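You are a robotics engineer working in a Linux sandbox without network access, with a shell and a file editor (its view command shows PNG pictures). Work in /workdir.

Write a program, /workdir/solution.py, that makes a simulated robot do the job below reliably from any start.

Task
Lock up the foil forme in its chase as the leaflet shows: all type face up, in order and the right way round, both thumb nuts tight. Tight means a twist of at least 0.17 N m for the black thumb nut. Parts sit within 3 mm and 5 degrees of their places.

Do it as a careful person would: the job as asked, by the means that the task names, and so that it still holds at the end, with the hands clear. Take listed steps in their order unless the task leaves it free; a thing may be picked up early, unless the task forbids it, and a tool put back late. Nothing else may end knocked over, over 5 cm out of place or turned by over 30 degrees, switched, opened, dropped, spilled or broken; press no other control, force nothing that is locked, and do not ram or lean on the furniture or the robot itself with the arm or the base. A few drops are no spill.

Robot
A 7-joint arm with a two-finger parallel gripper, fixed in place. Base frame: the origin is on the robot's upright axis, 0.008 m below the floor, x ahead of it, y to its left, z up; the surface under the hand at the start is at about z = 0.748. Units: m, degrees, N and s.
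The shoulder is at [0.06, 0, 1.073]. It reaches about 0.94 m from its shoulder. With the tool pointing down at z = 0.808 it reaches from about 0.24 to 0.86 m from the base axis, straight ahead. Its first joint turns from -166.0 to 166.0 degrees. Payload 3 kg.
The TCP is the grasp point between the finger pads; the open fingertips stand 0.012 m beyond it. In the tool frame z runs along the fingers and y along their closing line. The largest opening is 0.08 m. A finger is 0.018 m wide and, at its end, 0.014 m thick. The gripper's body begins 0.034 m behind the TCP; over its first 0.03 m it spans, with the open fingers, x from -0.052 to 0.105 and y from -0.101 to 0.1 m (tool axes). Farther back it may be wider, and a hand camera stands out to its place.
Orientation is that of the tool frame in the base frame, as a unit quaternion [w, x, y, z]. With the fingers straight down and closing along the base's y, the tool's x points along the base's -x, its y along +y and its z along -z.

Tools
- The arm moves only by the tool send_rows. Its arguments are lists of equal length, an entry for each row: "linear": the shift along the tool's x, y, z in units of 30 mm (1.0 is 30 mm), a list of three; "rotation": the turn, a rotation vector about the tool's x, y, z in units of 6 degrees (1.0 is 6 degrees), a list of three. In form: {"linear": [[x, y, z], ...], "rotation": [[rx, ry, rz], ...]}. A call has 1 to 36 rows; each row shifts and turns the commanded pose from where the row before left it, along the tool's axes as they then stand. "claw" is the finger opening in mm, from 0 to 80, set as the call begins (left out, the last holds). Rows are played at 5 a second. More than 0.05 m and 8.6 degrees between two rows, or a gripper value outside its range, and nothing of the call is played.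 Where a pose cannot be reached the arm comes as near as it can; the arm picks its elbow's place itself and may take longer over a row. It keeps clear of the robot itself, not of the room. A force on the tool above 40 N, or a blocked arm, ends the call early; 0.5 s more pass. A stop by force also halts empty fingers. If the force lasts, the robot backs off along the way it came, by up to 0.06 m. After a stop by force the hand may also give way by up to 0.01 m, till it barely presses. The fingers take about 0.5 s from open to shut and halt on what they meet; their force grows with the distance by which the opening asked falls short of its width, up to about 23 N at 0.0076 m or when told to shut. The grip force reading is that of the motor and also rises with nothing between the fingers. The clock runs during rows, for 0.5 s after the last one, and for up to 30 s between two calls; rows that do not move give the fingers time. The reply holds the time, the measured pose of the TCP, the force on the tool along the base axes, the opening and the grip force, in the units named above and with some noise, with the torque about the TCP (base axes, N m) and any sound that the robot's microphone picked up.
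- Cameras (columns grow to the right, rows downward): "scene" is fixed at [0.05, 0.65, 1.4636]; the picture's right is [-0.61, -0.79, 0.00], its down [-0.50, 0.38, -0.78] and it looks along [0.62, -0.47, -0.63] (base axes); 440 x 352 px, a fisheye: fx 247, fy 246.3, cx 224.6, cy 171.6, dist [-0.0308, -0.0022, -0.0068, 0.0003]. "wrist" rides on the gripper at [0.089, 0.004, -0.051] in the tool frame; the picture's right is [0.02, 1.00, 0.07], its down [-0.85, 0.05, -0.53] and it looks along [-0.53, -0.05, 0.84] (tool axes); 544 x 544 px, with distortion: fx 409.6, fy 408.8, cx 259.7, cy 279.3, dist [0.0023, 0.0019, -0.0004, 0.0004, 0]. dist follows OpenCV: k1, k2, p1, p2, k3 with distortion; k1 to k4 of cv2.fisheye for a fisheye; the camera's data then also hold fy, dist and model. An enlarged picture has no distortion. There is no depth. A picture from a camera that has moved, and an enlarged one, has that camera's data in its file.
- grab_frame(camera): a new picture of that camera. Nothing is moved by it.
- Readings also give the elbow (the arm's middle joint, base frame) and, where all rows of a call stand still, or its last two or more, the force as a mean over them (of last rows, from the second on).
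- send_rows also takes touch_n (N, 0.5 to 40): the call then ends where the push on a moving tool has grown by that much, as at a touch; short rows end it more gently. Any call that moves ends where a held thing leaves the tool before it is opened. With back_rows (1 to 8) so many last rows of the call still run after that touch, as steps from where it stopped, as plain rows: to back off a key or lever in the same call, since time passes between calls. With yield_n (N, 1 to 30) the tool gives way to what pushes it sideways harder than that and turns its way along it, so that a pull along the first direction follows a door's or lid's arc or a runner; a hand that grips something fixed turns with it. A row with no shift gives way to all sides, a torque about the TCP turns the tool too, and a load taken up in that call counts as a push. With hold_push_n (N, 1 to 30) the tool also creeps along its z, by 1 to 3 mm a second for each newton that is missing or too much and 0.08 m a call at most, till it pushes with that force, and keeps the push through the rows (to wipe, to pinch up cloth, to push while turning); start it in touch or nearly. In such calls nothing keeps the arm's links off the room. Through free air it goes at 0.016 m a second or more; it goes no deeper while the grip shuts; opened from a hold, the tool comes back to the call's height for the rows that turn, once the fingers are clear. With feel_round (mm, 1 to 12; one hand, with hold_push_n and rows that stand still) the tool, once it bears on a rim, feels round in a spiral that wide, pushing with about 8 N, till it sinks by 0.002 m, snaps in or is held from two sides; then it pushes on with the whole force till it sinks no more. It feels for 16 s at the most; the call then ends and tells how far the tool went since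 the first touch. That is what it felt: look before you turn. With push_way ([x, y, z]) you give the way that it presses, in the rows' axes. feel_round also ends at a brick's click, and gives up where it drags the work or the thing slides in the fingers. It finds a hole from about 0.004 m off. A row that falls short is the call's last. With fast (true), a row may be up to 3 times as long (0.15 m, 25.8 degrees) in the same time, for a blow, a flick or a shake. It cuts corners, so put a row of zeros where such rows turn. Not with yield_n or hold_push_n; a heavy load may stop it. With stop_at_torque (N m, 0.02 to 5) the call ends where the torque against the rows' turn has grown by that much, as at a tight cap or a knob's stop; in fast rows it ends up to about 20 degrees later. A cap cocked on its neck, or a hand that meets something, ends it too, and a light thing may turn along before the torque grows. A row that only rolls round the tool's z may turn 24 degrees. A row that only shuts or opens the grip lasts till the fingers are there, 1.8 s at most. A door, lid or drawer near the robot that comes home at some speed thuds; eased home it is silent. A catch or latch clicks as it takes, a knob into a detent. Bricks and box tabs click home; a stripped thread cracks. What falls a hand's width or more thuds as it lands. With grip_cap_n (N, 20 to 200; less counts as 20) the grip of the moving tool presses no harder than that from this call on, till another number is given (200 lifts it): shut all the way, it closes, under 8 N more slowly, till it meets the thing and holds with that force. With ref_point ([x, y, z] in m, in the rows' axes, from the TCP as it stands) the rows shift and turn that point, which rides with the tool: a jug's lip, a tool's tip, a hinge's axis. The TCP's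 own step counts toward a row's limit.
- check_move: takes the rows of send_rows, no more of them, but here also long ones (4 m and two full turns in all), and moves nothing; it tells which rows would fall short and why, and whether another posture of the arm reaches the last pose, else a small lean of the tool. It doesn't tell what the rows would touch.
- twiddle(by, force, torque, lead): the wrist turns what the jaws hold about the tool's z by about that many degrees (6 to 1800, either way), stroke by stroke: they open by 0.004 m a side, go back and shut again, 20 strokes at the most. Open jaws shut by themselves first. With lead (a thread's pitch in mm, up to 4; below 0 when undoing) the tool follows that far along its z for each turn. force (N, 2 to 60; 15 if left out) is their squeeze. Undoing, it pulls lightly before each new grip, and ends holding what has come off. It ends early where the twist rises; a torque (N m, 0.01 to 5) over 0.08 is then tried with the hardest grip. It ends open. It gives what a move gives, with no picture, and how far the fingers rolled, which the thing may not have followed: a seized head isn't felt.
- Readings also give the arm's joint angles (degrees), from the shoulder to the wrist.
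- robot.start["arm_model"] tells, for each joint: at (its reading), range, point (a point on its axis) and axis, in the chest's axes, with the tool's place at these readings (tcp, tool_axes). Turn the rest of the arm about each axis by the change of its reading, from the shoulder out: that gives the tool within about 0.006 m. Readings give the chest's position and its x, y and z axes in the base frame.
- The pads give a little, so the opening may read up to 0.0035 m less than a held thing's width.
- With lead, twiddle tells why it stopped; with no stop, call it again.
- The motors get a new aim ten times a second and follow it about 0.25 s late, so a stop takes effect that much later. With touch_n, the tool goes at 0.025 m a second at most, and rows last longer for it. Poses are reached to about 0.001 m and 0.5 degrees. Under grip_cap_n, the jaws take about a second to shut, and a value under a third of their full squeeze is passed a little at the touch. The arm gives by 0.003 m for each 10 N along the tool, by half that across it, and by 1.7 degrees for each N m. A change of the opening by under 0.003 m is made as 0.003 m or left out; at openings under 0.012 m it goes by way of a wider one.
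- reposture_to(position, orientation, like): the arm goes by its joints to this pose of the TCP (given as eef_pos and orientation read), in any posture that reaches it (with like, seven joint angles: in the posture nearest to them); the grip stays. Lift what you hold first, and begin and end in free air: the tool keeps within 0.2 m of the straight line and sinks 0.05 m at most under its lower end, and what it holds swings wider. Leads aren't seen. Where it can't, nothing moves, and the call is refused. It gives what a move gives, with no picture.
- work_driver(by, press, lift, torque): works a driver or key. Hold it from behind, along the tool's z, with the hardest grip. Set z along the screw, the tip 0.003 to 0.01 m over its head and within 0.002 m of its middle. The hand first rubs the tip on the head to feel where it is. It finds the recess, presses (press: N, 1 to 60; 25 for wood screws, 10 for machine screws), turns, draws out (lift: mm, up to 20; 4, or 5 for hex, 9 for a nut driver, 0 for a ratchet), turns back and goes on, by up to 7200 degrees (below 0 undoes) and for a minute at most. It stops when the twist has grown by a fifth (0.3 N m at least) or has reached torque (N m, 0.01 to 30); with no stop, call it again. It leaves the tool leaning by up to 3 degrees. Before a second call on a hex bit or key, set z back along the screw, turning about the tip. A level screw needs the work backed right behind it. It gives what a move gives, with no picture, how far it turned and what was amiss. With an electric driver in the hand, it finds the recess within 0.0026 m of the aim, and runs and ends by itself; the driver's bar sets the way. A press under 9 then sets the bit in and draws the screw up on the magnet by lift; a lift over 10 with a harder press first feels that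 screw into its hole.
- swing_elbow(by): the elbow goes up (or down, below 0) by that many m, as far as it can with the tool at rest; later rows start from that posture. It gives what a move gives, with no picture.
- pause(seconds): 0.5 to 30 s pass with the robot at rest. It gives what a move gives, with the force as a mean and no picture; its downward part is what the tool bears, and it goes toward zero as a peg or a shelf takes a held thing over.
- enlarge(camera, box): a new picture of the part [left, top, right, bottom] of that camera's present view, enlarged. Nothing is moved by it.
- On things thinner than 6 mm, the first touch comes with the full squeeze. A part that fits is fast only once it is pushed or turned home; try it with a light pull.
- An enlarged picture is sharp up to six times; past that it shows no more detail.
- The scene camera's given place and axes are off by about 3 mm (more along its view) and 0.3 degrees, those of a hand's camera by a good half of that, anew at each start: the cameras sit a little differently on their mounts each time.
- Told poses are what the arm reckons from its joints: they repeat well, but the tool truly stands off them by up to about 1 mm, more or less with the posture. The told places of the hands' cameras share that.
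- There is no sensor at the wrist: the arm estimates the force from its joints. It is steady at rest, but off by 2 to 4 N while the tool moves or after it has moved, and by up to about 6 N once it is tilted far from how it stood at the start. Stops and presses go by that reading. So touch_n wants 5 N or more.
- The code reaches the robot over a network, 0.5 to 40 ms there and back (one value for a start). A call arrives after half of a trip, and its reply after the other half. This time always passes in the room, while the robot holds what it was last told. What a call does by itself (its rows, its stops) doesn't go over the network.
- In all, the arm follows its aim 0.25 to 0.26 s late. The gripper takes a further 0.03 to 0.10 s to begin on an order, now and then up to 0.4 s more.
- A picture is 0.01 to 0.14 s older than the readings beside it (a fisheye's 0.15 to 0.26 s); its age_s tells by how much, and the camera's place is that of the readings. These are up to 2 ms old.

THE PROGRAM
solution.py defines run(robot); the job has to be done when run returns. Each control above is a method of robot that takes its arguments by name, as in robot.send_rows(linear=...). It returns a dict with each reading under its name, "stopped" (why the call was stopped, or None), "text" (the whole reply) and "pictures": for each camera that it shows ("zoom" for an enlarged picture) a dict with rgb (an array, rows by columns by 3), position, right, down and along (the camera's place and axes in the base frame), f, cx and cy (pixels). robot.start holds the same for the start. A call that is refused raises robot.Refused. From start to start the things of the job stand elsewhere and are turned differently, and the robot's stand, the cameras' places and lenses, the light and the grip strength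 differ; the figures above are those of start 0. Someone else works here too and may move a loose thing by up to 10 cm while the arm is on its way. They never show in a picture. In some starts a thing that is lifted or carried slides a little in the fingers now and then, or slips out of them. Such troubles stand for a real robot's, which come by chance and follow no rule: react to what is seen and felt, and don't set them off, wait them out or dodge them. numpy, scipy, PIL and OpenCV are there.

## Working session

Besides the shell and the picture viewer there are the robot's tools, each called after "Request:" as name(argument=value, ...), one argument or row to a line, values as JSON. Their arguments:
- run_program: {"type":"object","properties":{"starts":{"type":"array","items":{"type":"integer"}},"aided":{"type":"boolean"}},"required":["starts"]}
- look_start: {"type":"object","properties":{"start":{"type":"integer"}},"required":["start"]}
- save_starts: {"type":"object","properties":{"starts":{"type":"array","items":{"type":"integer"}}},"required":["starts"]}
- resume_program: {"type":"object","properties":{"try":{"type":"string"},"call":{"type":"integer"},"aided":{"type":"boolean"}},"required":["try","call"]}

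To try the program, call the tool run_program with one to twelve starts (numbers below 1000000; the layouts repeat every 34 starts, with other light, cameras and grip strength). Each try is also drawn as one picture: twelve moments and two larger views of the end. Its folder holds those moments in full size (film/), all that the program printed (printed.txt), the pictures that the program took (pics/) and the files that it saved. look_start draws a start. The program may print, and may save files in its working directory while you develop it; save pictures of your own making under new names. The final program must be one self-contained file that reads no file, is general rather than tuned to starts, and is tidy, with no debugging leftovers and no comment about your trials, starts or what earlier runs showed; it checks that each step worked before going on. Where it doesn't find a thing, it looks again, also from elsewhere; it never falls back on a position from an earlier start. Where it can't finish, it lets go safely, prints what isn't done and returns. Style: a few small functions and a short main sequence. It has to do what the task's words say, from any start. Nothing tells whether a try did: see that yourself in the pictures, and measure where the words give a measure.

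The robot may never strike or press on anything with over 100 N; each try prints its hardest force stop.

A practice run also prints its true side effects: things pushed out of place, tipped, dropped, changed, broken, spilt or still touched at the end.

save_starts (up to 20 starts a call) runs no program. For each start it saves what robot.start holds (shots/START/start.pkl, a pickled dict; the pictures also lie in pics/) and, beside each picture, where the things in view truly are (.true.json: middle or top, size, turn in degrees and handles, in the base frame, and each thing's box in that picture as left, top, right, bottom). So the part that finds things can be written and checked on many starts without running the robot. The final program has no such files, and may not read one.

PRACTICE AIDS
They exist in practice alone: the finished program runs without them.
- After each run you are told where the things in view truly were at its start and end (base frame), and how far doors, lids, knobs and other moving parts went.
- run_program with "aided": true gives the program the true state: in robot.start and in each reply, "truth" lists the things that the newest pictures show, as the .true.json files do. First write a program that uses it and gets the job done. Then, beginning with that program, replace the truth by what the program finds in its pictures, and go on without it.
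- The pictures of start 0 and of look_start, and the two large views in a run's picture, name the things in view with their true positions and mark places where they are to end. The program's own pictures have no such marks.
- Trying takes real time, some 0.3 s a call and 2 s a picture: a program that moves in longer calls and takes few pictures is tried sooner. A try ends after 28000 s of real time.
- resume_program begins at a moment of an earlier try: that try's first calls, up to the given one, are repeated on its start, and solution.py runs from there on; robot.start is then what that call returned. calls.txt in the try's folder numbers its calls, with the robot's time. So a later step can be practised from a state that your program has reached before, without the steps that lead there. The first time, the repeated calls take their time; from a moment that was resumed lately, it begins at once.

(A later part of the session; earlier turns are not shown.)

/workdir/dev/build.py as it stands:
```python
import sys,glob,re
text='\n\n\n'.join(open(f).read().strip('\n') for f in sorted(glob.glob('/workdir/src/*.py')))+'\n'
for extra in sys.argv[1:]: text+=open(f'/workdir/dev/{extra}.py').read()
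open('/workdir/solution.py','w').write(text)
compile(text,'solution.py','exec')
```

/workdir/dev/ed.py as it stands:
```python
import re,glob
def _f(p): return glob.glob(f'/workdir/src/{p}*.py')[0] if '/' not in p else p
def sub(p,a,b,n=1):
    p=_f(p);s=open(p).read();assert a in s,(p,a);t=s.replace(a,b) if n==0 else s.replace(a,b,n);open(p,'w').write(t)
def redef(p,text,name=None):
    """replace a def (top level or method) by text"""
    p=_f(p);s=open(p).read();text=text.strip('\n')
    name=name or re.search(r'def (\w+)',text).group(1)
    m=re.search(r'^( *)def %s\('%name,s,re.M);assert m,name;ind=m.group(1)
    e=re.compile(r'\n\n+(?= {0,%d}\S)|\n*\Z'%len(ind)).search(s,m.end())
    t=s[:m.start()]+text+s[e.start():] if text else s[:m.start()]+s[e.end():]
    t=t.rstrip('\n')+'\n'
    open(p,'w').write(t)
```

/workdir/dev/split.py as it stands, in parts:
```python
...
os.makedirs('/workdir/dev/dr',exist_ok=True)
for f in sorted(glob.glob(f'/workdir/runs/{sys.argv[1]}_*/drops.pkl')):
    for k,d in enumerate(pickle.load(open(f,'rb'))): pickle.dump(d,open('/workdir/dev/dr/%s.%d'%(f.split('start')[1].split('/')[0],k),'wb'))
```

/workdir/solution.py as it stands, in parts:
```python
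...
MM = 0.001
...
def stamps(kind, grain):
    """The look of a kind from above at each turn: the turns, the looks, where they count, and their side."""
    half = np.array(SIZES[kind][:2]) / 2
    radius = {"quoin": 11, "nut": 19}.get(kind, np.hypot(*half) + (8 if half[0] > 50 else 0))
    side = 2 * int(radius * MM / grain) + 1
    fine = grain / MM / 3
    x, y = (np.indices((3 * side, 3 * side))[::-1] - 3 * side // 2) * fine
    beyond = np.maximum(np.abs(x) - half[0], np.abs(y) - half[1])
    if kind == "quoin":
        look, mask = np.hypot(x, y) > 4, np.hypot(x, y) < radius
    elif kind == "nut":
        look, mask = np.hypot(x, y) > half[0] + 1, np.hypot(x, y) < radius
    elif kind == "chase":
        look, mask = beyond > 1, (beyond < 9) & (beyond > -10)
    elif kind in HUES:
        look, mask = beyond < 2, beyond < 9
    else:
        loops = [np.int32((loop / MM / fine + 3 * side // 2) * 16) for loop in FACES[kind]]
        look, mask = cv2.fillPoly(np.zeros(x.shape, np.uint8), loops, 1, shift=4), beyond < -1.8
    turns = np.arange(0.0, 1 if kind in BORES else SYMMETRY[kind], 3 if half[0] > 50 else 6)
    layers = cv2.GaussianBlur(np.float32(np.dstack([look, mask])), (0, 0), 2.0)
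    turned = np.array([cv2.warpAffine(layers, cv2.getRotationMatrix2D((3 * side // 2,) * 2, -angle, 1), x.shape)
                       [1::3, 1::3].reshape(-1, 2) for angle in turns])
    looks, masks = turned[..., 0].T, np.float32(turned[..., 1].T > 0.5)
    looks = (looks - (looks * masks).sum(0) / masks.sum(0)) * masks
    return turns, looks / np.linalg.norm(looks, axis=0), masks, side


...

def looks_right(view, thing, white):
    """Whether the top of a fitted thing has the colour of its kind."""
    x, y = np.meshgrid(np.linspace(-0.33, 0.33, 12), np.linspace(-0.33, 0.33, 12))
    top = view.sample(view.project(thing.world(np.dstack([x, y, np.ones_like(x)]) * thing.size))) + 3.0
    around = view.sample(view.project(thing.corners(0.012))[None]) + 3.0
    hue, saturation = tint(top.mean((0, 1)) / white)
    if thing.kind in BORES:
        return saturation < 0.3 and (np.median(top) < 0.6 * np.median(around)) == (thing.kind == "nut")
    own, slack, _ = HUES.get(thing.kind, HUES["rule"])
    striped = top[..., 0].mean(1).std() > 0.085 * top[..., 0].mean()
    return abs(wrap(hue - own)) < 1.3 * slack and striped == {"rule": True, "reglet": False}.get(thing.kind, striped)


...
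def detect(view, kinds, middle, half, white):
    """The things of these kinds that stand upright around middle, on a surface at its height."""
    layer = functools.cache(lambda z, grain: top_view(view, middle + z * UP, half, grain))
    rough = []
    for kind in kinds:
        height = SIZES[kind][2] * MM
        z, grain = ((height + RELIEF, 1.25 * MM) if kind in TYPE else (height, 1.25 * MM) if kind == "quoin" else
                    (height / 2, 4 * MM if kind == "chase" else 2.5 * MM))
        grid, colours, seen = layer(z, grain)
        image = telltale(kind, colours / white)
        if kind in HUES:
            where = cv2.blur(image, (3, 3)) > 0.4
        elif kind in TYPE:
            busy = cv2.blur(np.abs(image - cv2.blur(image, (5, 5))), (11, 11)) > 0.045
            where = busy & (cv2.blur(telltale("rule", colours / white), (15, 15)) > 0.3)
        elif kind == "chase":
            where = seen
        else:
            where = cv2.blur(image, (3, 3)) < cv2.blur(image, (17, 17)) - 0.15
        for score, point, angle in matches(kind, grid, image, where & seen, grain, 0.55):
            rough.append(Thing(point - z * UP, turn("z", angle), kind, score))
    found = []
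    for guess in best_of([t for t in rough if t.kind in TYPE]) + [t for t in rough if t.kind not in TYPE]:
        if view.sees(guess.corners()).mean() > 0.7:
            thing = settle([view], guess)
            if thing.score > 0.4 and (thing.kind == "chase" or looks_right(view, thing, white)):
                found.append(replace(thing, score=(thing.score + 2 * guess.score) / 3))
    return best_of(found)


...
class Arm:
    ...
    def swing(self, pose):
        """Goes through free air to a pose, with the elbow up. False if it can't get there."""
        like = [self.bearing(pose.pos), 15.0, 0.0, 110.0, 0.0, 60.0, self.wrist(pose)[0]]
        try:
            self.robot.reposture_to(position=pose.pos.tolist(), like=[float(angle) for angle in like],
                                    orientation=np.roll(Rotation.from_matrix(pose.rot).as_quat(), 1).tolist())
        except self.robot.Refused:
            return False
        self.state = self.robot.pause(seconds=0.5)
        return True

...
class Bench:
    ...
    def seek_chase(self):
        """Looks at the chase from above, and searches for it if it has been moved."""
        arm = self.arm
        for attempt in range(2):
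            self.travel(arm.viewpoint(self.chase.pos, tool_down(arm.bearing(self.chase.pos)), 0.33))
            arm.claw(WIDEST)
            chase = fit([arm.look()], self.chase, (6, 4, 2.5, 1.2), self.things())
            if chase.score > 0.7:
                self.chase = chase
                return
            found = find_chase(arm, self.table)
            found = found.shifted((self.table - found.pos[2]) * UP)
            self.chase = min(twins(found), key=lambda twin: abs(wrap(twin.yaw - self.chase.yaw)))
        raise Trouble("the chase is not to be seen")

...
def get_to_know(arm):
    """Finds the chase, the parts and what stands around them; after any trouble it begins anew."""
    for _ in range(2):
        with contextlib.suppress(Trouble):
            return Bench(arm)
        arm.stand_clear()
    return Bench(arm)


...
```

```bash
cd /workdir && grep -n "detect(" solution.py | cut -c1-130; python - <<'E'
import sys;sys.path.insert(0,'/workdir/dev')
from ed import *
sub('b2','''(height / 2, 4 * MM if kind == "chase" else 2.5 * MM))''','''(height / 2, 2.5 * MM))''')
sub('b2','''        elif kind == "chase":
            where = seen
''','')
sub('b2','''(thing.kind == "chase" or looks_right(view, thing, white))''','''looks_right(view, thing, white)''')
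sub('e_','for attempt in range(2):','for _ in range(2):')
E
python dev/build.py && python dev/sim.py 3 11 | cut -c1-200; rm -rf bak/s41; cp -r src bak/s41; tail -n 16 solution.py; md5sum solution.py
```

```text
507:def detect(view, kinds, middle, half, white):
1136:        finds = [thing for view in views for thing in detect(view, [part.kind], part.pos, 0.035, self.white)]
1141:        parts = [thing for thing in detect(view, kinds, middle_of(view, self.table), 0.4, self.white)
1144:            parts += [thing for thing in detect(view, kinds, self.chase.pos + FLOOR * UP, 0.16, self.white)
1242:        finds = [thing for thing in detect(arm.look(), [part.kind], part.pos, 0.14, self.white)
s3 n20 t1461 cpu3 
s11 n20 t1541 cpu5 0:lift(red t15>15 77mm) | 13:lift(rule t10>0 75mm) | 14:drag(green t15 30mm) | 17:lift(quoin t30>30 99mm)
        arm.stand_clear()
    return Bench(arm)


def run(robot):
    arm, bench = Arm(robot), None
    try:
        bench = get_to_know(arm)
        for index in range(len(PLACES)):
            set_part(bench, index)
        check_forme(bench)
    except (Trouble, robot.Refused) as trouble:
        print(f"The forme is not locked up: {trouble}")
        with contextlib.suppress(Trouble, robot.Refused):
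            empty_hand(bench)
    arm.stand_clear()
646afb295707ed2e9aba6500ec24c46f  solution.py
```

Request:
run_program(
  starts=[126,127,128,129,130,131,132,133,134,135,136,137],
)

```text
start 126: the program ran to its end; ended at 3092 s after 1713 calls; force stops 0; side effects: none; picture: runs/041_start126/film.png
truly, at the start (base frame, m): steel chase middle [0.605, 0.235, 0.76], turned -93.0 degrees; red head furniture middle [0.654, 0.436, 0.753], turned 104.0 degrees; beech reglet middle [0.298, 0.64, 0.753], turned 18.0 degrees; green furniture middle [0.746, -0.084, 0.753], turned -50.0 degrees; green furniture middle [0.503, -0.271, 0.753], turned -111.0 degrees; brass rule middle [0.538, 0.612, 0.759], turned 44.0 degrees; brass rule middle [0.646, -0.026, 0.759], turned -51.0 degrees; peace character type middle [0.283, 0.493, 0.759], turned 26.0 degrees; level character type middle [0.381, 0.511, 0.759], turned -161.0 degrees; enter character type middle [0.428, -0.044, 0.759], turned -105.0 degrees; exit character type middle [0.582, -0.121, 0.759], turned -148.0 degrees; flower ornament middle [0.347, 0.405, 0.759], turned 59.0 degrees; figure seven type middle [0.428, 0.172, 0.759], turned 9.0 degrees; figure two type middle [0.416, -0.173, 0.759], turned 16.0 degrees; figure nought type middle [0.463, 0.348, 0.759], turned 147.0 degrees; figure two type middle [0.52, -0.069, 0.759], turned 100.0 degrees
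truly, at the end (base frame, m): steel chase middle [0.605, 0.234, 0.76], turned -93.0 degrees; red head furniture middle [0.685, 0.257, 0.761], turned -93.0 degrees; beech reglet middle [0.622, 0.261, 0.761], turned -93.0 degrees; green furniture middle [0.617, 0.177, 0.761], turned -3.0 degrees; green furniture middle [0.562, 0.265, 0.761], turned 87.0 degrees; brass rule middle [0.67, 0.258, 0.767], turned 87.0 degrees; brass rule middle [0.58, 0.264, 0.767], turned 87.0 degrees; peace character type middle [0.649, 0.314, 0.767], turned -93.0 degrees; level character type middle [0.647, 0.278, 0.767], turned -93.0 degrees; enter character type middle [0.645, 0.242, 0.767], turned -93.0 degrees; exit character type middle [0.643, 0.206, 0.767], turned -93.0 degrees; flower ornament middle [0.605, 0.32, 0.767], turned 87.0 degrees; figure seven type middle [0.603, 0.295, 0.767], turned -93.0 degrees; figure two type middle [0.599, 0.229, 0.767], turned -93.0 degrees; figure nought type middle [0.601, 0.251, 0.767], turned -93.0 degrees; figure two type middle [0.602, 0.273, 0.767], turned -93.0 degrees

start 127: the program ran to its end; ended at 1647 s after 896 calls; force stops 0; side effects: none; picture: runs/041_start127/film.png
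truly, at the start (base frame, m): steel chase middle [0.454, 0.397, 0.747], turned -38.0 degrees; red head furniture middle [0.786, 0.232, 0.74], turned -9.0 degrees; beech reglet middle [0.126, 0.784, 0.74], turned -75.0 degrees; green furniture middle [0.675, 0.046, 0.74], turned 119.0 degrees; green furniture middle [0.414, 0.743, 0.74], turned 145.0 degrees; brass rule middle [0.435, 0.63, 0.746], turned 132.0 degrees; brass rule middle [0.707, 0.303, 0.746], turned -128.0 degrees; peace character type middle [0.662, 0.377, 0.746], turned 57.0 degrees; level character type middle [0.284, 0.51, 0.746], turned 140.0 degrees; enter character type middle [0.753, 0.141, 0.746], turned 23.0 degrees; exit character type middle [0.537, 0.242, 0.746], turned 84.0 degrees; flower ornament middle [0.266, 0.415, 0.746], turned -159.0 degrees; figure seven type middle [0.452, 0.217, 0.746], turned 15.0 degrees; figure two type middle [0.314, 0.614, 0.746], turned -39.0 degrees; figure nought type middle [0.216, 0.633, 0.746], turned -123.0 degrees; figure two type middle [0.122, 0.576, 0.746], turned -100.0 degrees
truly, at the end (base frame, m): steel chase middle [0.454, 0.397, 0.747], turned -38.0 degrees; red head furniture middle [0.481, 0.477, 0.748], turned 142.0 degrees; beech reglet middle [0.442, 0.427, 0.748], turned 142.0 degrees; green furniture middle [0.406, 0.379, 0.748], turned -38.0 degrees; green furniture middle [0.508, 0.375, 0.748], turned 52.0 degrees; brass rule middle [0.472, 0.465, 0.754], turned -38.0 degrees; brass rule middle [0.417, 0.393, 0.754], turned 142.0 degrees; peace character type middle [0.414, 0.479, 0.754], turned -38.0 degrees; level character type middle [0.443, 0.457, 0.754], turned -38.0 degrees; enter character type middle [0.471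, 0.435, 0.754], turned -38.0 degrees; exit character type middle [0.5, 0.413, 0.754], turned -38.0 degrees; flower ornament middle [0.475, 0.375, 0.754], turned 142.0 degrees; figure seven type middle [0.403, 0.43, 0.754], turned -38.0 degrees; figure two type middle [0.42, 0.417, 0.754], turned -38.0 degrees; figure nought type middle [0.438, 0.404, 0.754], turned 142.0 degrees; figure two type middle [0.455, 0.39, 0.754], turned -38.0 degrees

start 128: the program ran to its end; ended at 1767 s after 971 calls; force stops 1, the hardest at 40 N; side effects: none; picture: runs/041_start128/film.png
truly, at the start (base frame, m): steel chase middle [0.435, 0.51, 0.756], turned -50.0 degrees; red head furniture middle [0.634, 0.571, 0.749], turned 7.0 degrees; beech reglet middle [0.336, 0.81, 0.749], turned 129.0 degrees; green furniture middle [0.047, 0.807, 0.749], turned 128.0 degrees; green furniture middle [0.738, 0.414, 0.749], turned -131.0 degrees; brass rule middle [0.488, 0.66, 0.755], turned -47.0 degrees; brass rule middle [0.765, 0.109, 0.755], turned -150.0 degrees; peace character type middle [0.257, 0.657, 0.755], turned 9.0 degrees; level character type middle [0.279, 0.587, 0.755], turned 67.0 degrees; enter character type middle [0.249, 0.464, 0.755], turned -105.0 degrees; exit character type middle [0.647, 0.446, 0.755], turned 125.0 degrees; flower ornament middle [0.627, 0.237, 0.755], turned 128.0 degrees; figure seven type middle [0.592, 0.384, 0.755], turned -177.0 degrees; figure two type middle [0.264, 0.733, 0.755], turned 2.0 degrees; figure nought type middle [0.467, 0.313, 0.755], turned -15.0 degrees; figure two type middle [0.521, 0.307, 0.755], turned 157.0 degrees
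truly, at the end (base frame, m): steel chase middle [0.435, 0.511, 0.756], turned -50.0 degrees; red head furniture middle [0.477, 0.583, 0.757], turned 130.0 degrees; beech reglet middle [0.429, 0.542, 0.757], turned 130.0 degrees; green furniture middle [0.383, 0.504, 0.757], turned 130.0 degrees; green furniture middle [0.483, 0.477, 0.757], turned -140.0 degrees; brass rule middle [0.466, 0.573, 0.763], turned -50.0 degrees; brass rule middle [0.397, 0.515, 0.763], turned 130.0 degrees; peace character type middle [0.413, 0.599, 0.763], turned -50.0 degrees; level character type middle [0.436, 0.571, 0.763], turned -50.0 degrees; enter character type middle [0.459, 0.544, 0.763], turned -50.0 degrees; exit character type middle [0.482, 0.516, 0.763], turned -50.0 degrees; flower ornament middle [0.376, 0.573, 0.763], turned -50.0 degrees; figure seven type middle [0.392, 0.554, 0.763], turned -50.0 degrees; figure two type middle [0.406, 0.537, 0.763], turned -50.0 degrees; figure nought type middle [0.42, 0.521, 0.763], turned 130.0 degrees; figure two type middle [0.434, 0.504, 0.763], turned -50.0 degrees

start 129: the program ran to its end; ended at 1690 s after 925 calls; force stops 0; side effects: none; picture: runs/041_start129/film.png
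truly, at the start (base frame, m): steel chase middle [0.323, 0.457, 0.752], turned -34.0 degrees; red head furniture middle [0.242, 0.684, 0.745], turned -17.0 degrees; beech reglet middle [0.682, 0.275, 0.745], turned 27.0 degrees; green furniture middle [-0.032, 0.587, 0.745], turned 149.0 degrees; green furniture middle [0.602, 0.195, 0.745], turned 173.0 degrees; brass rule middle [0.1, 0.797, 0.751], turned 116.0 degrees; brass rule middle [0.594, 0.463, 0.751], turned 154.0 degrees; peace character type middle [0.017, 0.656, 0.751], turned 126.0 degrees; level character type middle [0.452, 0.26, 0.751], turned 32.0 degrees; enter character type middle [0.076, 0.574, 0.751], turned -67.0 degrees; exit character type middle [0.117, 0.5, 0.751], turned -14.0 degrees; flower ornament middle [0.519, 0.339, 0.751], turned 4.0 degrees; figure seven type middle [0.004, 0.46, 0.751], turned -84.0 degrees; figure two type middle [0.172, 0.578, 0.751], turned 102.0 degrees; figure nought type middle [0.555, 0.122, 0.751], turned 40.0 degrees; figure two type middle [0.443, 0.16, 0.751], turned 12.0 degrees
truly, at the end (base frame, m): steel chase middle [0.323, 0.456, 0.752], turned -34.0 degrees; red head furniture middle [0.344, 0.538, 0.753], turned 146.0 degrees; beech reglet middle [0.309, 0.485, 0.753], turned -34.0 degrees; green furniture middle [0.378, 0.438, 0.753], turned 56.0 degrees; green furniture middle [0.275, 0.435, 0.753], turned -34.0 degrees; brass rule middle [0.336, 0.525, 0.759], turned 146.0 degrees; brass rule middle [0.285, 0.45, 0.759], turned -34.0 degrees; peace character type middle [0.277, 0.535, 0.759], turned -34.0 degrees; level character type middle [0.307, 0.515, 0.759], turned -34.0 degrees; enter character type middle [0.337, 0.495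, 0.759], turned -34.0 degrees; exit character type middle [0.367, 0.475, 0.759], turned -34.0 degrees; flower ornament middle [0.249, 0.5, 0.759], turned 146.0 degrees; figure seven type middle [0.27, 0.486, 0.759], turned -34.0 degrees; figure two type middle [0.288, 0.474, 0.759], turned -34.0 degrees; figure nought type middle [0.306, 0.462, 0.759], turned -34.0 degrees; figure two type middle [0.324, 0.449, 0.759], turned -34.0 degrees

start 130: the program ran to its end; ended at 1714 s after 964 calls; force stops 0; side effects: none; picture: runs/041_start130/film.png
truly, at the start (base frame, m): steel chase middle [0.55, 0.418, 0.744], turned 139.0 degrees; red head furniture middle [0.791, 0.178, 0.737], turned -107.0 degrees; beech reglet middle [0.328, 0.678, 0.737], turned 128.0 degrees; green furniture middle [0.12, 0.798, 0.737], turned 162.0 degrees; green furniture middle [0.738, 0.02, 0.737], turned -12.0 degrees; brass rule middle [0.473, 0.65, 0.742], turned 131.0 degrees; brass rule middle [0.701, 0.33, 0.742], turned 38.0 degrees; peace character type middle [0.245, 0.513, 0.742], turned 149.0 degrees; level character type middle [0.434, 0.24, 0.742], turned 172.0 degrees; enter character type middle [0.674, 0.215, 0.742], turned 102.0 degrees; exit character type middle [0.206, 0.591, 0.742], turned 95.0 degrees; flower ornament middle [0.305, 0.597, 0.742], turned -20.0 degrees; figure seven type middle [0.221, 0.731, 0.742], turned 76.0 degrees; figure two type middle [0.74, 0.251, 0.742], turned -66.0 degrees; figure nought type middle [0.661, 0.107, 0.742], turned 72.0 degrees; figure two type middle [0.329, 0.476, 0.742], turned -7.0 degrees
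truly, at the end (base frame, m): steel chase middle [0.55, 0.417, 0.744], turned 139.0 degrees; red head furniture middle [0.519, 0.339, 0.745], turned -41.0 degrees; beech reglet middle [0.561, 0.387, 0.745], turned 139.0 degrees; green furniture middle [0.497, 0.442, 0.745], turned -131.0 degrees; green furniture middle [0.6, 0.432, 0.745], turned -41.0 degrees; brass rule middle [0.588, 0.419, 0.75], turned 139.0 degrees; brass rule middle [0.529, 0.351, 0.75], turned 139.0 degrees; peace character type middle [0.586, 0.333, 0.75], turned 139.0 degrees; level character type middle [0.558, 0.357, 0.75], turned 139.0 degrees; enter character type middle [0.531, 0.381, 0.75], turned 139.0 degrees; exit character type middle [0.504, 0.404, 0.75], turned 139.0 degrees; flower ornament middle [0.531, 0.441, 0.75], turned -41.0 degrees; figure seven type middle [0.599, 0.381, 0.75], turned 139.0 degrees; figure two type middle [0.583, 0.396, 0.75], turned 139.0 degrees; figure nought type middle [0.566, 0.41, 0.75], turned 139.0 degrees; figure two type middle [0.55, 0.424, 0.75], turned 139.0 degrees

start 131: the program ran to its end; ended at 2116 s after 1236 calls; force stops 0; side effects: none; picture: runs/041_start131/film.png
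truly, at the start (base frame, m): steel chase middle [0.408, 0.385, 0.745], turned -43.0 degrees; red head furniture middle [0.091, 0.793, 0.738], turned -174.0 degrees; beech reglet middle [0.638, 0.434, 0.738], turned 111.0 degrees; green furniture middle [0.214, 0.66, 0.738], turned -46.0 degrees; green furniture middle [0.703, 0.137, 0.738], turned -64.0 degrees; brass rule middle [0.43, 0.566, 0.744], turned 120.0 degrees; brass rule middle [0.62, 0.346, 0.744], turned -54.0 degrees; peace character type middle [0.563, 0.064, 0.744], turned 107.0 degrees; level character type middle [0.541, 0.211, 0.744], turned -91.0 degrees; enter character type middle [0.177, 0.406, 0.744], turned 134.0 degrees; exit character type middle [0.506, 0.262, 0.744], turned -147.0 degrees; flower ornament middle [0.51, 0.154, 0.744], turned -154.0 degrees; figure seven type middle [0.781, 0.347, 0.744], turned -113.0 degrees; figure two type middle [0.095, 0.472, 0.744], turned -9.0 degrees; figure nought type middle [0.298, 0.574, 0.744], turned 87.0 degrees; figure two type middle [0.025, 0.531, 0.744], turned -119.0 degrees
truly, at the end (base frame, m): steel chase middle [0.409, 0.385, 0.745], turned -43.0 degrees; red head furniture middle [0.442, 0.462, 0.746], turned 137.0 degrees; beech reglet middle [0.399, 0.416, 0.746], turned -43.0 degrees; green furniture middle [0.46, 0.358, 0.746], turned -133.0 degrees; green furniture middle [0.358, 0.372, 0.746], turned 137.0 degrees; brass rule middle [0.37, 0.385, 0.752], turned -43.0 degrees; brass rule middle [0.432, 0.451, 0.752], turned 137.0 degrees; peace character type middle [0.376, 0.47, 0.752], turned -43.0 degrees; level character type middle [0.402, 0.446, 0.752], turned -43.0 degrees; enter character type middle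 [0.429, 0.421, 0.752], turned -43.0 degrees; exit character type middle [0.455, 0.397, 0.752], turned -43.0 degrees; flower ornament middle [0.342, 0.44, 0.752], turned 137.0 degrees; figure seven type middle [0.361, 0.423, 0.752], turned -43.0 degrees; figure two type middle [0.377, 0.408, 0.752], turned -43.0 degrees; figure nought type middle [0.393, 0.393, 0.752], turned -43.0 degrees; figure two type middle [0.409, 0.378, 0.752], turned -43.0 degrees

start 132: the program ran to its end; ended at 2289 s after 1280 calls; force stops 0; side effects: none; picture: runs/041_start132/film.png
truly, at the start (base frame, m): steel chase middle [0.44, 0.505, 0.76], turned -46.0 degrees; red head furniture middle [0.278, 0.79, 0.753], turned -10.0 degrees; beech reglet middle [0.456, 0.176, 0.753], turned -164.0 degrees; green furniture middle [-0.043, 0.666, 0.753], turned -136.0 degrees; green furniture middle [0.743, 0.12, 0.753], turned -153.0 degrees; brass rule middle [0.289, 0.399, 0.759], turned 130.0 degrees; brass rule middle [0.5, 0.253, 0.759], turned -27.0 degrees; peace character type middle [0.623, 0.369, 0.759], turned 131.0 degrees; level character type middle [0.211, 0.482, 0.759], turned -166.0 degrees; enter character type middle [0.593, 0.158, 0.759], turned -48.0 degrees; exit character type middle [0.16, 0.569, 0.759], turned 139.0 degrees; flower ornament middle [0.269, 0.586, 0.759], turned 150.0 degrees; figure seven type middle [0.202, 0.611, 0.759], turned -117.0 degrees; figure two type middle [0.068, 0.538, 0.759], turned 157.0 degrees; figure nought type middle [0.268, 0.304, 0.759], turned 139.0 degrees; figure two type middle [0.624, 0.257, 0.759], turned -154.0 degrees
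truly, at the end (base frame, m): steel chase middle [0.44, 0.505, 0.76], turned -47.0 degrees; red head furniture middle [0.478, 0.579, 0.761], turned 133.0 degrees; beech reglet middle [0.432, 0.536, 0.761], turned 133.0 degrees; green furniture middle [0.49, 0.475, 0.761], turned -136.0 degrees; green furniture middle [0.389, 0.494, 0.761], turned 134.0 degrees; brass rule middle [0.467, 0.569, 0.767], turned -47.0 degrees; brass rule middle [0.402, 0.507, 0.767], turned 134.0 degrees; peace character type middle [0.413, 0.591, 0.767], turned -47.0 degrees; level character type middle [0.437, 0.565, 0.767], turned -47.0 degrees; enter character type middle [0.462, 0.539, 0.767], turned -47.0 degrees; exit character type middle [0.487, 0.513, 0.767], turned -47.0 degrees; flower ornament middle [0.377, 0.563, 0.767], turned -46.0 degrees; figure seven type middle [0.394, 0.545, 0.767], turned -46.0 degrees; figure two type middle [0.41, 0.529, 0.767], turned -46.0 degrees; figure nought type middle [0.425, 0.513, 0.767], turned -47.0 degrees; figure two type middle [0.44, 0.497, 0.767], turned -46.0 degrees

start 133: the program ran to its end; ended at 1870 s after 1018 calls; force stops 0; side effects: none; picture: runs/041_start133/film.png
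truly, at the start (base frame, m): steel chase middle [0.28, 0.532, 0.745], turned -34.0 degrees; red head furniture middle [0.113, 0.835, 0.738], turned -17.0 degrees; beech reglet middle [0.495, 0.575, 0.738], turned 156.0 degrees; green furniture middle [-0.104, 0.804, 0.738], turned -53.0 degrees; green furniture middle [0.504, 0.248, 0.738], turned -60.0 degrees; brass rule middle [0.292, 0.688, 0.744], turned 152.0 degrees; brass rule middle [0.536, 0.369, 0.744], turned -11.0 degrees; peace character type middle [-0.033, 0.567, 0.744], turned -75.0 degrees; level character type middle [0.109, 0.757, 0.744], turned -13.0 degrees; enter character type middle [0.445, 0.186, 0.744], turned 20.0 degrees; exit character type middle [0.071, 0.657, 0.744], turned -134.0 degrees; flower ornament middle [0.638, 0.307, 0.744], turned 104.0 degrees; figure seven type middle [0.043, 0.725, 0.744], turned -46.0 degrees; figure two type middle [0.167, 0.644, 0.744], turned 100.0 degrees; figure nought type middle [0.431, 0.333, 0.744], turned 124.0 degrees; figure two type middle [0.463, 0.473, 0.744], turned 36.0 degrees
truly, at the end (base frame, m): steel chase middle [0.281, 0.532, 0.745], turned -34.0 degrees; red head furniture middle [0.302, 0.612, 0.746], turned -34.0 degrees; beech reglet middle [0.267, 0.56, 0.746], turned -34.0 degrees; green furniture middle [0.233, 0.511, 0.746], turned -34.0 degrees; green furniture middle [0.336, 0.513, 0.746], turned -124.0 degrees; brass rule middle [0.294, 0.6, 0.752], turned -34.0 degrees; brass rule middle [0.243, 0.526, 0.752], turned -34.0 degrees; peace character type middle [0.235, 0.611, 0.752], turned -34.0 degrees; level character type middle [0.265, 0.59, 0.752], turned -34.0 degrees; enter character type middle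 [0.295, 0.57, 0.752], turned -34.0 degrees; exit character type middle [0.325, 0.55, 0.752], turned -34.0 degrees; flower ornament middle [0.303, 0.51, 0.752], turned -34.0 degrees; figure seven type middle [0.228, 0.562, 0.752], turned -34.0 degrees; figure two type middle [0.282, 0.524, 0.752], turned -34.0 degrees; figure nought type middle [0.264, 0.537, 0.752], turned -34.0 degrees; figure two type middle [0.246, 0.549, 0.752], turned -34.0 degrees

start 134: the program ran to its end; ended at 1752 s after 983 calls; force stops 0; side effects: none; picture: runs/041_start134/film.png
truly, at the start (base frame, m): steel chase middle [0.505, 0.415, 0.747], turned 179.0 degrees; red head furniture middle [0.115, 0.64, 0.74], turned -61.0 degrees; beech reglet middle [0.411, 0.673, 0.74], turned 147.0 degrees; green furniture middle [0.739, 0.265, 0.74], turned 140.0 degrees; green furniture middle [0.621, 0.013, 0.74], turned -6.0 degrees; brass rule middle [0.326, 0.689, 0.746], turned -43.0 degrees; brass rule middle [0.655, 0.238, 0.746], turned 159.0 degrees; peace character type middle [0.252, 0.414, 0.746], turned -18.0 degrees; level character type middle [0.239, 0.679, 0.746], turned -161.0 degrees; enter character type middle [0.413, 0.579, 0.746], turned 33.0 degrees; exit character type middle [0.289, 0.589, 0.746], turned -162.0 degrees; flower ornament middle [0.534, 0.076, 0.746], turned 0.0 degrees; figure seven type middle [0.609, 0.129, 0.746], turned 152.0 degrees; figure two type middle [0.779, 0.123, 0.746], turned -40.0 degrees; figure nought type middle [0.557, 0.217, 0.746], turned 115.0 degrees; flower ornament middle [0.423, 0.104, 0.746], turned -159.0 degrees
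truly, at the end (base frame, m): steel chase middle [0.505, 0.415, 0.747], turned 179.0 degrees; red head furniture middle [0.531, 0.336, 0.748], turned -1.0 degrees; beech reglet middle [0.532, 0.399, 0.748], turned 179.0 degrees; green furniture middle [0.448, 0.4, 0.748], turned 89.0 degrees; green furniture middle [0.533, 0.459, 0.748], turned -1.0 degrees; brass rule middle [0.533, 0.441, 0.754], turned -1.0 degrees; brass rule middle [0.532, 0.351, 0.754], turned 179.0 degrees; peace character type middle [0.586, 0.374, 0.754], turned 179.0 degrees; level character type middle [0.55, 0.375, 0.754], turned 179.0 degrees; enter character type middle [0.514, 0.375, 0.754], turned 179.0 degrees; exit character type middle [0.478, 0.376, 0.754], turned 179.0 degrees; flower ornament middle [0.474, 0.421, 0.754], turned 179.0 degrees; figure seven type middle [0.565, 0.42, 0.754], turned 179.0 degrees; figure two type middle [0.499, 0.42, 0.754], turned 179.0 degrees; figure nought type middle [0.521, 0.42, 0.754], turned 179.0 degrees; figure two type middle [0.543, 0.42, 0.754], turned 179.0 degrees

start 135: the program ran to its end; ended at 2147 s after 1213 calls; force stops 0; side effects: none; picture: runs/041_start135/film.png
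truly, at the start (base frame, m): steel chase middle [0.285, 0.482, 0.757], turned -32.0 degrees; red head furniture middle [0.114, 0.746, 0.75], turned 69.0 degrees; beech reglet middle [0.607, 0.443, 0.75], turned -158.0 degrees; green furniture middle [0.012, 0.806, 0.75], turned -116.0 degrees; green furniture middle [0.443, 0.273, 0.75], turned -112.0 degrees; brass rule middle [0.289, 0.653, 0.756], turned 141.0 degrees; brass rule middle [0.671, 0.292, 0.756], turned 169.0 degrees; peace character type middle [0.092, 0.572, 0.756], turned -111.0 degrees; level character type middle [0.491, 0.382, 0.756], turned 46.0 degrees; enter character type middle [0.583, 0.251, 0.756], turned 6.0 degrees; exit character type middle [0.558, 0.335, 0.756], turned -15.0 degrees; flower ornament middle [0.372, 0.255, 0.756], turned -40.0 degrees; figure seven type middle [0.115, 0.487, 0.756], turned 47.0 degrees; figure two type middle [-0.04, 0.706, 0.756], turned 167.0 degrees; figure nought type middle [-0.104, 0.628, 0.756], turned 36.0 degrees; figure two type middle [0.019, 0.616, 0.756], turned 39.0 degrees
truly, at the end (base frame, m): steel chase middle [0.285, 0.481, 0.757], turned -32.0 degrees; red head furniture middle [0.303, 0.563, 0.758], turned -32.0 degrees; beech reglet middle [0.27, 0.51, 0.758], turned 148.0 degrees; green furniture middle [0.341, 0.465, 0.758], turned -122.0 degrees; green furniture middle [0.238, 0.459, 0.758], turned 148.0 degrees; brass rule middle [0.248, 0.474, 0.764], turned -32.0 degrees; brass rule middle [0.295, 0.55, 0.764], turned -32.0 degrees; peace character type middle [0.237, 0.558, 0.764], turned -32.0 degrees; level character type middle [0.267, 0.54, 0.764], turned -32.0 degrees; enter character type middle [0.298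, 0.521, 0.764], turned -32.0 degrees; exit character type middle [0.329, 0.502, 0.764], turned -32.0 degrees; flower ornament middle [0.308, 0.461, 0.764], turned 148.0 degrees; figure seven type middle [0.231, 0.509, 0.764], turned -32.0 degrees; figure two type middle [0.25, 0.498, 0.764], turned -32.0 degrees; figure nought type middle [0.268, 0.486, 0.764], turned -32.0 degrees; figure two type middle [0.287, 0.474, 0.764], turned -32.0 degrees

start 136: the program ran to its end; ended at 1917 s after 1068 calls; force stops 0; side effects: none; picture: runs/041_start136/film.png
truly, at the start (base frame, m): steel chase middle [0.563, 0.357, 0.744], turned -51.0 degrees; red head furniture middle [0.762, -0.006, 0.737], turned -69.0 degrees; beech reglet middle [0.795, 0.272, 0.737], turned -33.0 degrees; green furniture middle [0.221, 0.766, 0.737], turned 96.0 degrees; green furniture middle [0.522, 0.61, 0.737], turned 104.0 degrees; brass rule middle [0.428, 0.738, 0.742], turned -111.0 degrees; brass rule middle [0.499, 0.178, 0.742], turned -55.0 degrees; peace character type middle [0.277, 0.485, 0.742], turned -17.0 degrees; level character type middle [0.742, 0.191, 0.742], turned 62.0 degrees; enter character type middle [0.658, 0.187, 0.742], turned 59.0 degrees; exit character type middle [0.298, 0.573, 0.742], turned 110.0 degrees; flower ornament middle [0.357, 0.622, 0.742], turned 134.0 degrees; figure seven type middle [0.899, 0.131, 0.742], turned 159.0 degrees; figure two type middle [0.707, 0.429, 0.742], turned 149.0 degrees; figure nought type middle [0.378, 0.443, 0.742], turned -56.0 degrees; figure two type middle [0.578, 0.138, 0.742], turned 143.0 degrees
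truly, at the end (base frame, m): steel chase middle [0.563, 0.357, 0.744], turned -51.0 degrees; red head furniture middle [0.607, 0.428, 0.745], turned 129.0 degrees; beech reglet middle [0.558, 0.388, 0.745], turned 129.0 degrees; green furniture middle [0.61, 0.322, 0.745], turned 39.0 degrees; green furniture middle [0.511, 0.351, 0.745], turned 129.0 degrees; brass rule middle [0.595, 0.418, 0.75], turned -51.0 degrees; brass rule middle [0.525, 0.362, 0.75], turned 129.0 degrees; peace character type middle [0.543, 0.445, 0.75], turned -51.0 degrees; level character type middle [0.565, 0.417, 0.75], turned -51.0 degrees; enter character type middle [0.588, 0.389, 0.75], turned -51.0 degrees; exit character type middle [0.611, 0.361, 0.75], turned -51.0 degrees; flower ornament middle [0.578, 0.33, 0.75], turned -51.0 degrees; figure seven type middle [0.521, 0.401, 0.75], turned -51.0 degrees; figure two type middle [0.562, 0.349, 0.75], turned -51.0 degrees; figure nought type middle [0.549, 0.366, 0.75], turned 129.0 degrees; figure two type middle [0.535, 0.384, 0.75], turned -51.0 degrees

start 137: the program ran to its end; ended at 1842 s after 1035 calls; force stops 0; side effects: none; picture: runs/041_start137/film.png
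truly, at the start (base frame, m): steel chase middle [0.491, 0.403, 0.75], turned 57.0 degrees; red head furniture middle [0.081, 0.671, 0.743], turned 26.0 degrees; beech reglet middle [0.69, -0.039, 0.743], turned -136.0 degrees; green furniture middle [0.425, 0.636, 0.743], turned 124.0 degrees; green furniture middle [0.766, 0.274, 0.743], turned -50.0 degrees; brass rule middle [0.257, 0.665, 0.748], turned 135.0 degrees; brass rule middle [0.684, 0.223, 0.748], turned -56.0 degrees; peace character type middle [0.19, 0.431, 0.748], turned -22.0 degrees; level character type middle [0.171, 0.59, 0.748], turned 164.0 degrees; enter character type middle [0.592, 0.135, 0.748], turned 139.0 degrees; exit character type middle [0.282, 0.486, 0.748], turned -50.0 degrees; flower ornament middle [0.539, 0.012, 0.748], turned -158.0 degrees; figure seven type middle [0.548, 0.188, 0.748], turned 141.0 degrees; figure two type middle [0.276, 0.555, 0.748], turned 79.0 degrees; figure nought type middle [0.575, 0.04, 0.748], turned -135.0 degrees; figure two type middle [0.138, 0.512, 0.748], turned 31.0 degrees
truly, at the end (base frame, m): steel chase middle [0.491, 0.403, 0.75], turned 57.0 degrees; red head furniture middle [0.41, 0.422, 0.751], turned 57.0 degrees; beech reglet middle [0.463, 0.388, 0.751], turned -123.0 degrees; green furniture middle [0.513, 0.356, 0.751], turned -123.0 degrees; green furniture middle [0.508, 0.459, 0.751], turned 147.0 degrees; brass rule middle [0.422, 0.414, 0.756], turned 57.0 degrees; brass rule middle [0.498, 0.366, 0.756], turned 57.0 degrees; peace character type middle [0.413, 0.356, 0.756], turned 57.0 degrees; level character type middle [0.433, 0.386, 0.756], turned 57.0 degrees; enter character type middle [0.452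, 0.416, 0.756], turned 57.0 degrees; exit character type middle [0.472, 0.447, 0.756], turned 57.0 degrees; flower ornament middle [0.449, 0.328, 0.756], turned 57.0 degrees; figure seven type middle [0.462, 0.349, 0.756], turned 57.0 degrees; figure two type middle [0.498, 0.405, 0.756], turned 57.0 degrees; figure nought type middle [0.486, 0.386, 0.756], turned -123.0 degrees; figure two type middle [0.474, 0.368, 0.756], turned 57.0 degrees
```

```bash
cd /workdir; wc -c runs/041_*/printed.txt | tail -1; cmp solution.py runs/041_start126/solution.py && echo same; cat > dev/fin.py <<'E'
import glob,json,sys,re,itertools,numpy as np,cv2
exec(open('/workdir/solution.py').read())
tiles=[]
for d in sorted(glob.glob(f'/workdir/runs/{sys.argv[1]}_*')):
    p=max(glob.glob(d+'/pics/*_wrist.png'),key=lambda p:int(p.split('/')[-1].split('_')[0]))
    im=cv2.imread(p);t=im[0:400,60:460].copy();cv2.putText(t,d[-3:],(4,390),0,.8,(255,255,255),2);tiles.append(t)
    calls=[l.split() for l in open(d+'/calls.txt') if l[0].isdigit()]
    n=[int(c[0]) for c in calls if c[-1]=='reposture_to'];groups=np.split(n,np.nonzero(np.diff(n)>6)[0]+1)
    print(d[-3:],'re-surveys at calls',[int(g[0]) for g in groups if len(g)>=9 and g[0]>100])
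cv2.imwrite('/tmp/fin.png',np.vstack([np.hstack(tiles[k:k+4]) for k in range(0,12,4)]))
E
python dev/fin.py 041; cat $(ls -t runs/041_start127/pics/*_wrist.json | head -1) | cut -c1-400
```

```text
0 total
same
126 re-surveys at calls [132, 223, 302, 411, 570, 1043, 1193]
127 re-surveys at calls []
128 re-surveys at calls [110]
129 re-surveys at calls []
130 re-surveys at calls [188]
131 re-surveys at calls [192, 246, 646, 915]
132 re-surveys at calls [233, 484, 571, 716]
133 re-surveys at calls [150]
134 re-surveys at calls [611]
135 re-surveys at calls [111, 393, 600, 814]
136 re-surveys at calls [275, 402]
137 re-surveys at calls [157]
{"position": [0.3812, 0.115, 1.1009], "right": [-0.1051, 0.9945, -0.0034], "down": [0.8434, 0.0909, 0.5295], "along": [0.5269, 0.0528, -0.8482], "f": 433.9, "cx": 280.2, "cy": 258.8, "fy": 432.3, "dist": [-0.003, 0.0063, -0.0, 0.001, 0], "model": "radial", "age_s": 0.043}
```

View /tmp/fin.png

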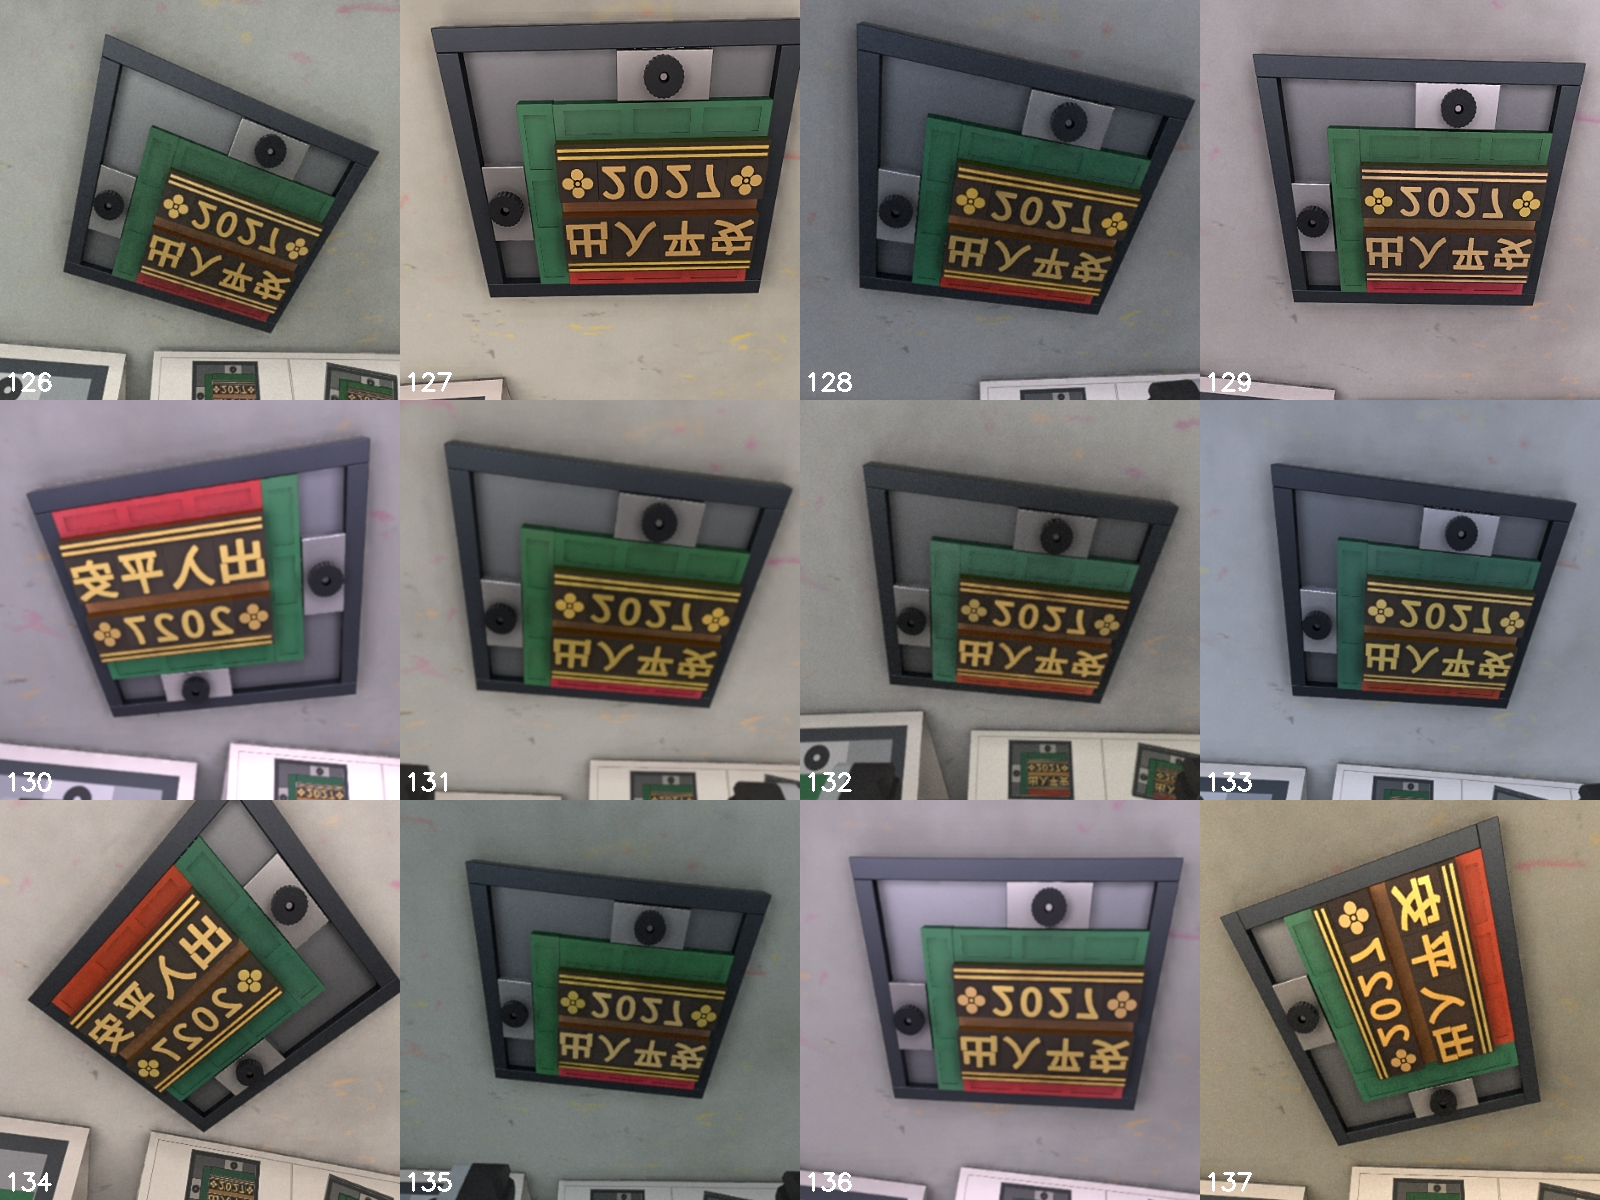

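```bash
cd /workdir && md5sum solution.py && wc -l solution.py && python -m py_compile solution.py && echo compiled && grep -nE "open\(|pickle|imwrite|imread|truth|\.save\(" solution.py | head; ls; ls -d runs/041* tries/041* 2>/dev/null | head -20
```

```text
646afb295707ed2e9aba6500ec24c46f  solution.py
1981 solution.py
compiled
__pycache__
bak
dev
pics
runs
shots
solution.py
src
start0
v
runs/041_start126
runs/041_start127
runs/041_start128
runs/041_start129
runs/041_start130
runs/041_start131
runs/041_start132
runs/041_start133
runs/041_start134
runs/041_start135
runs/041_start136
runs/041_start137
```

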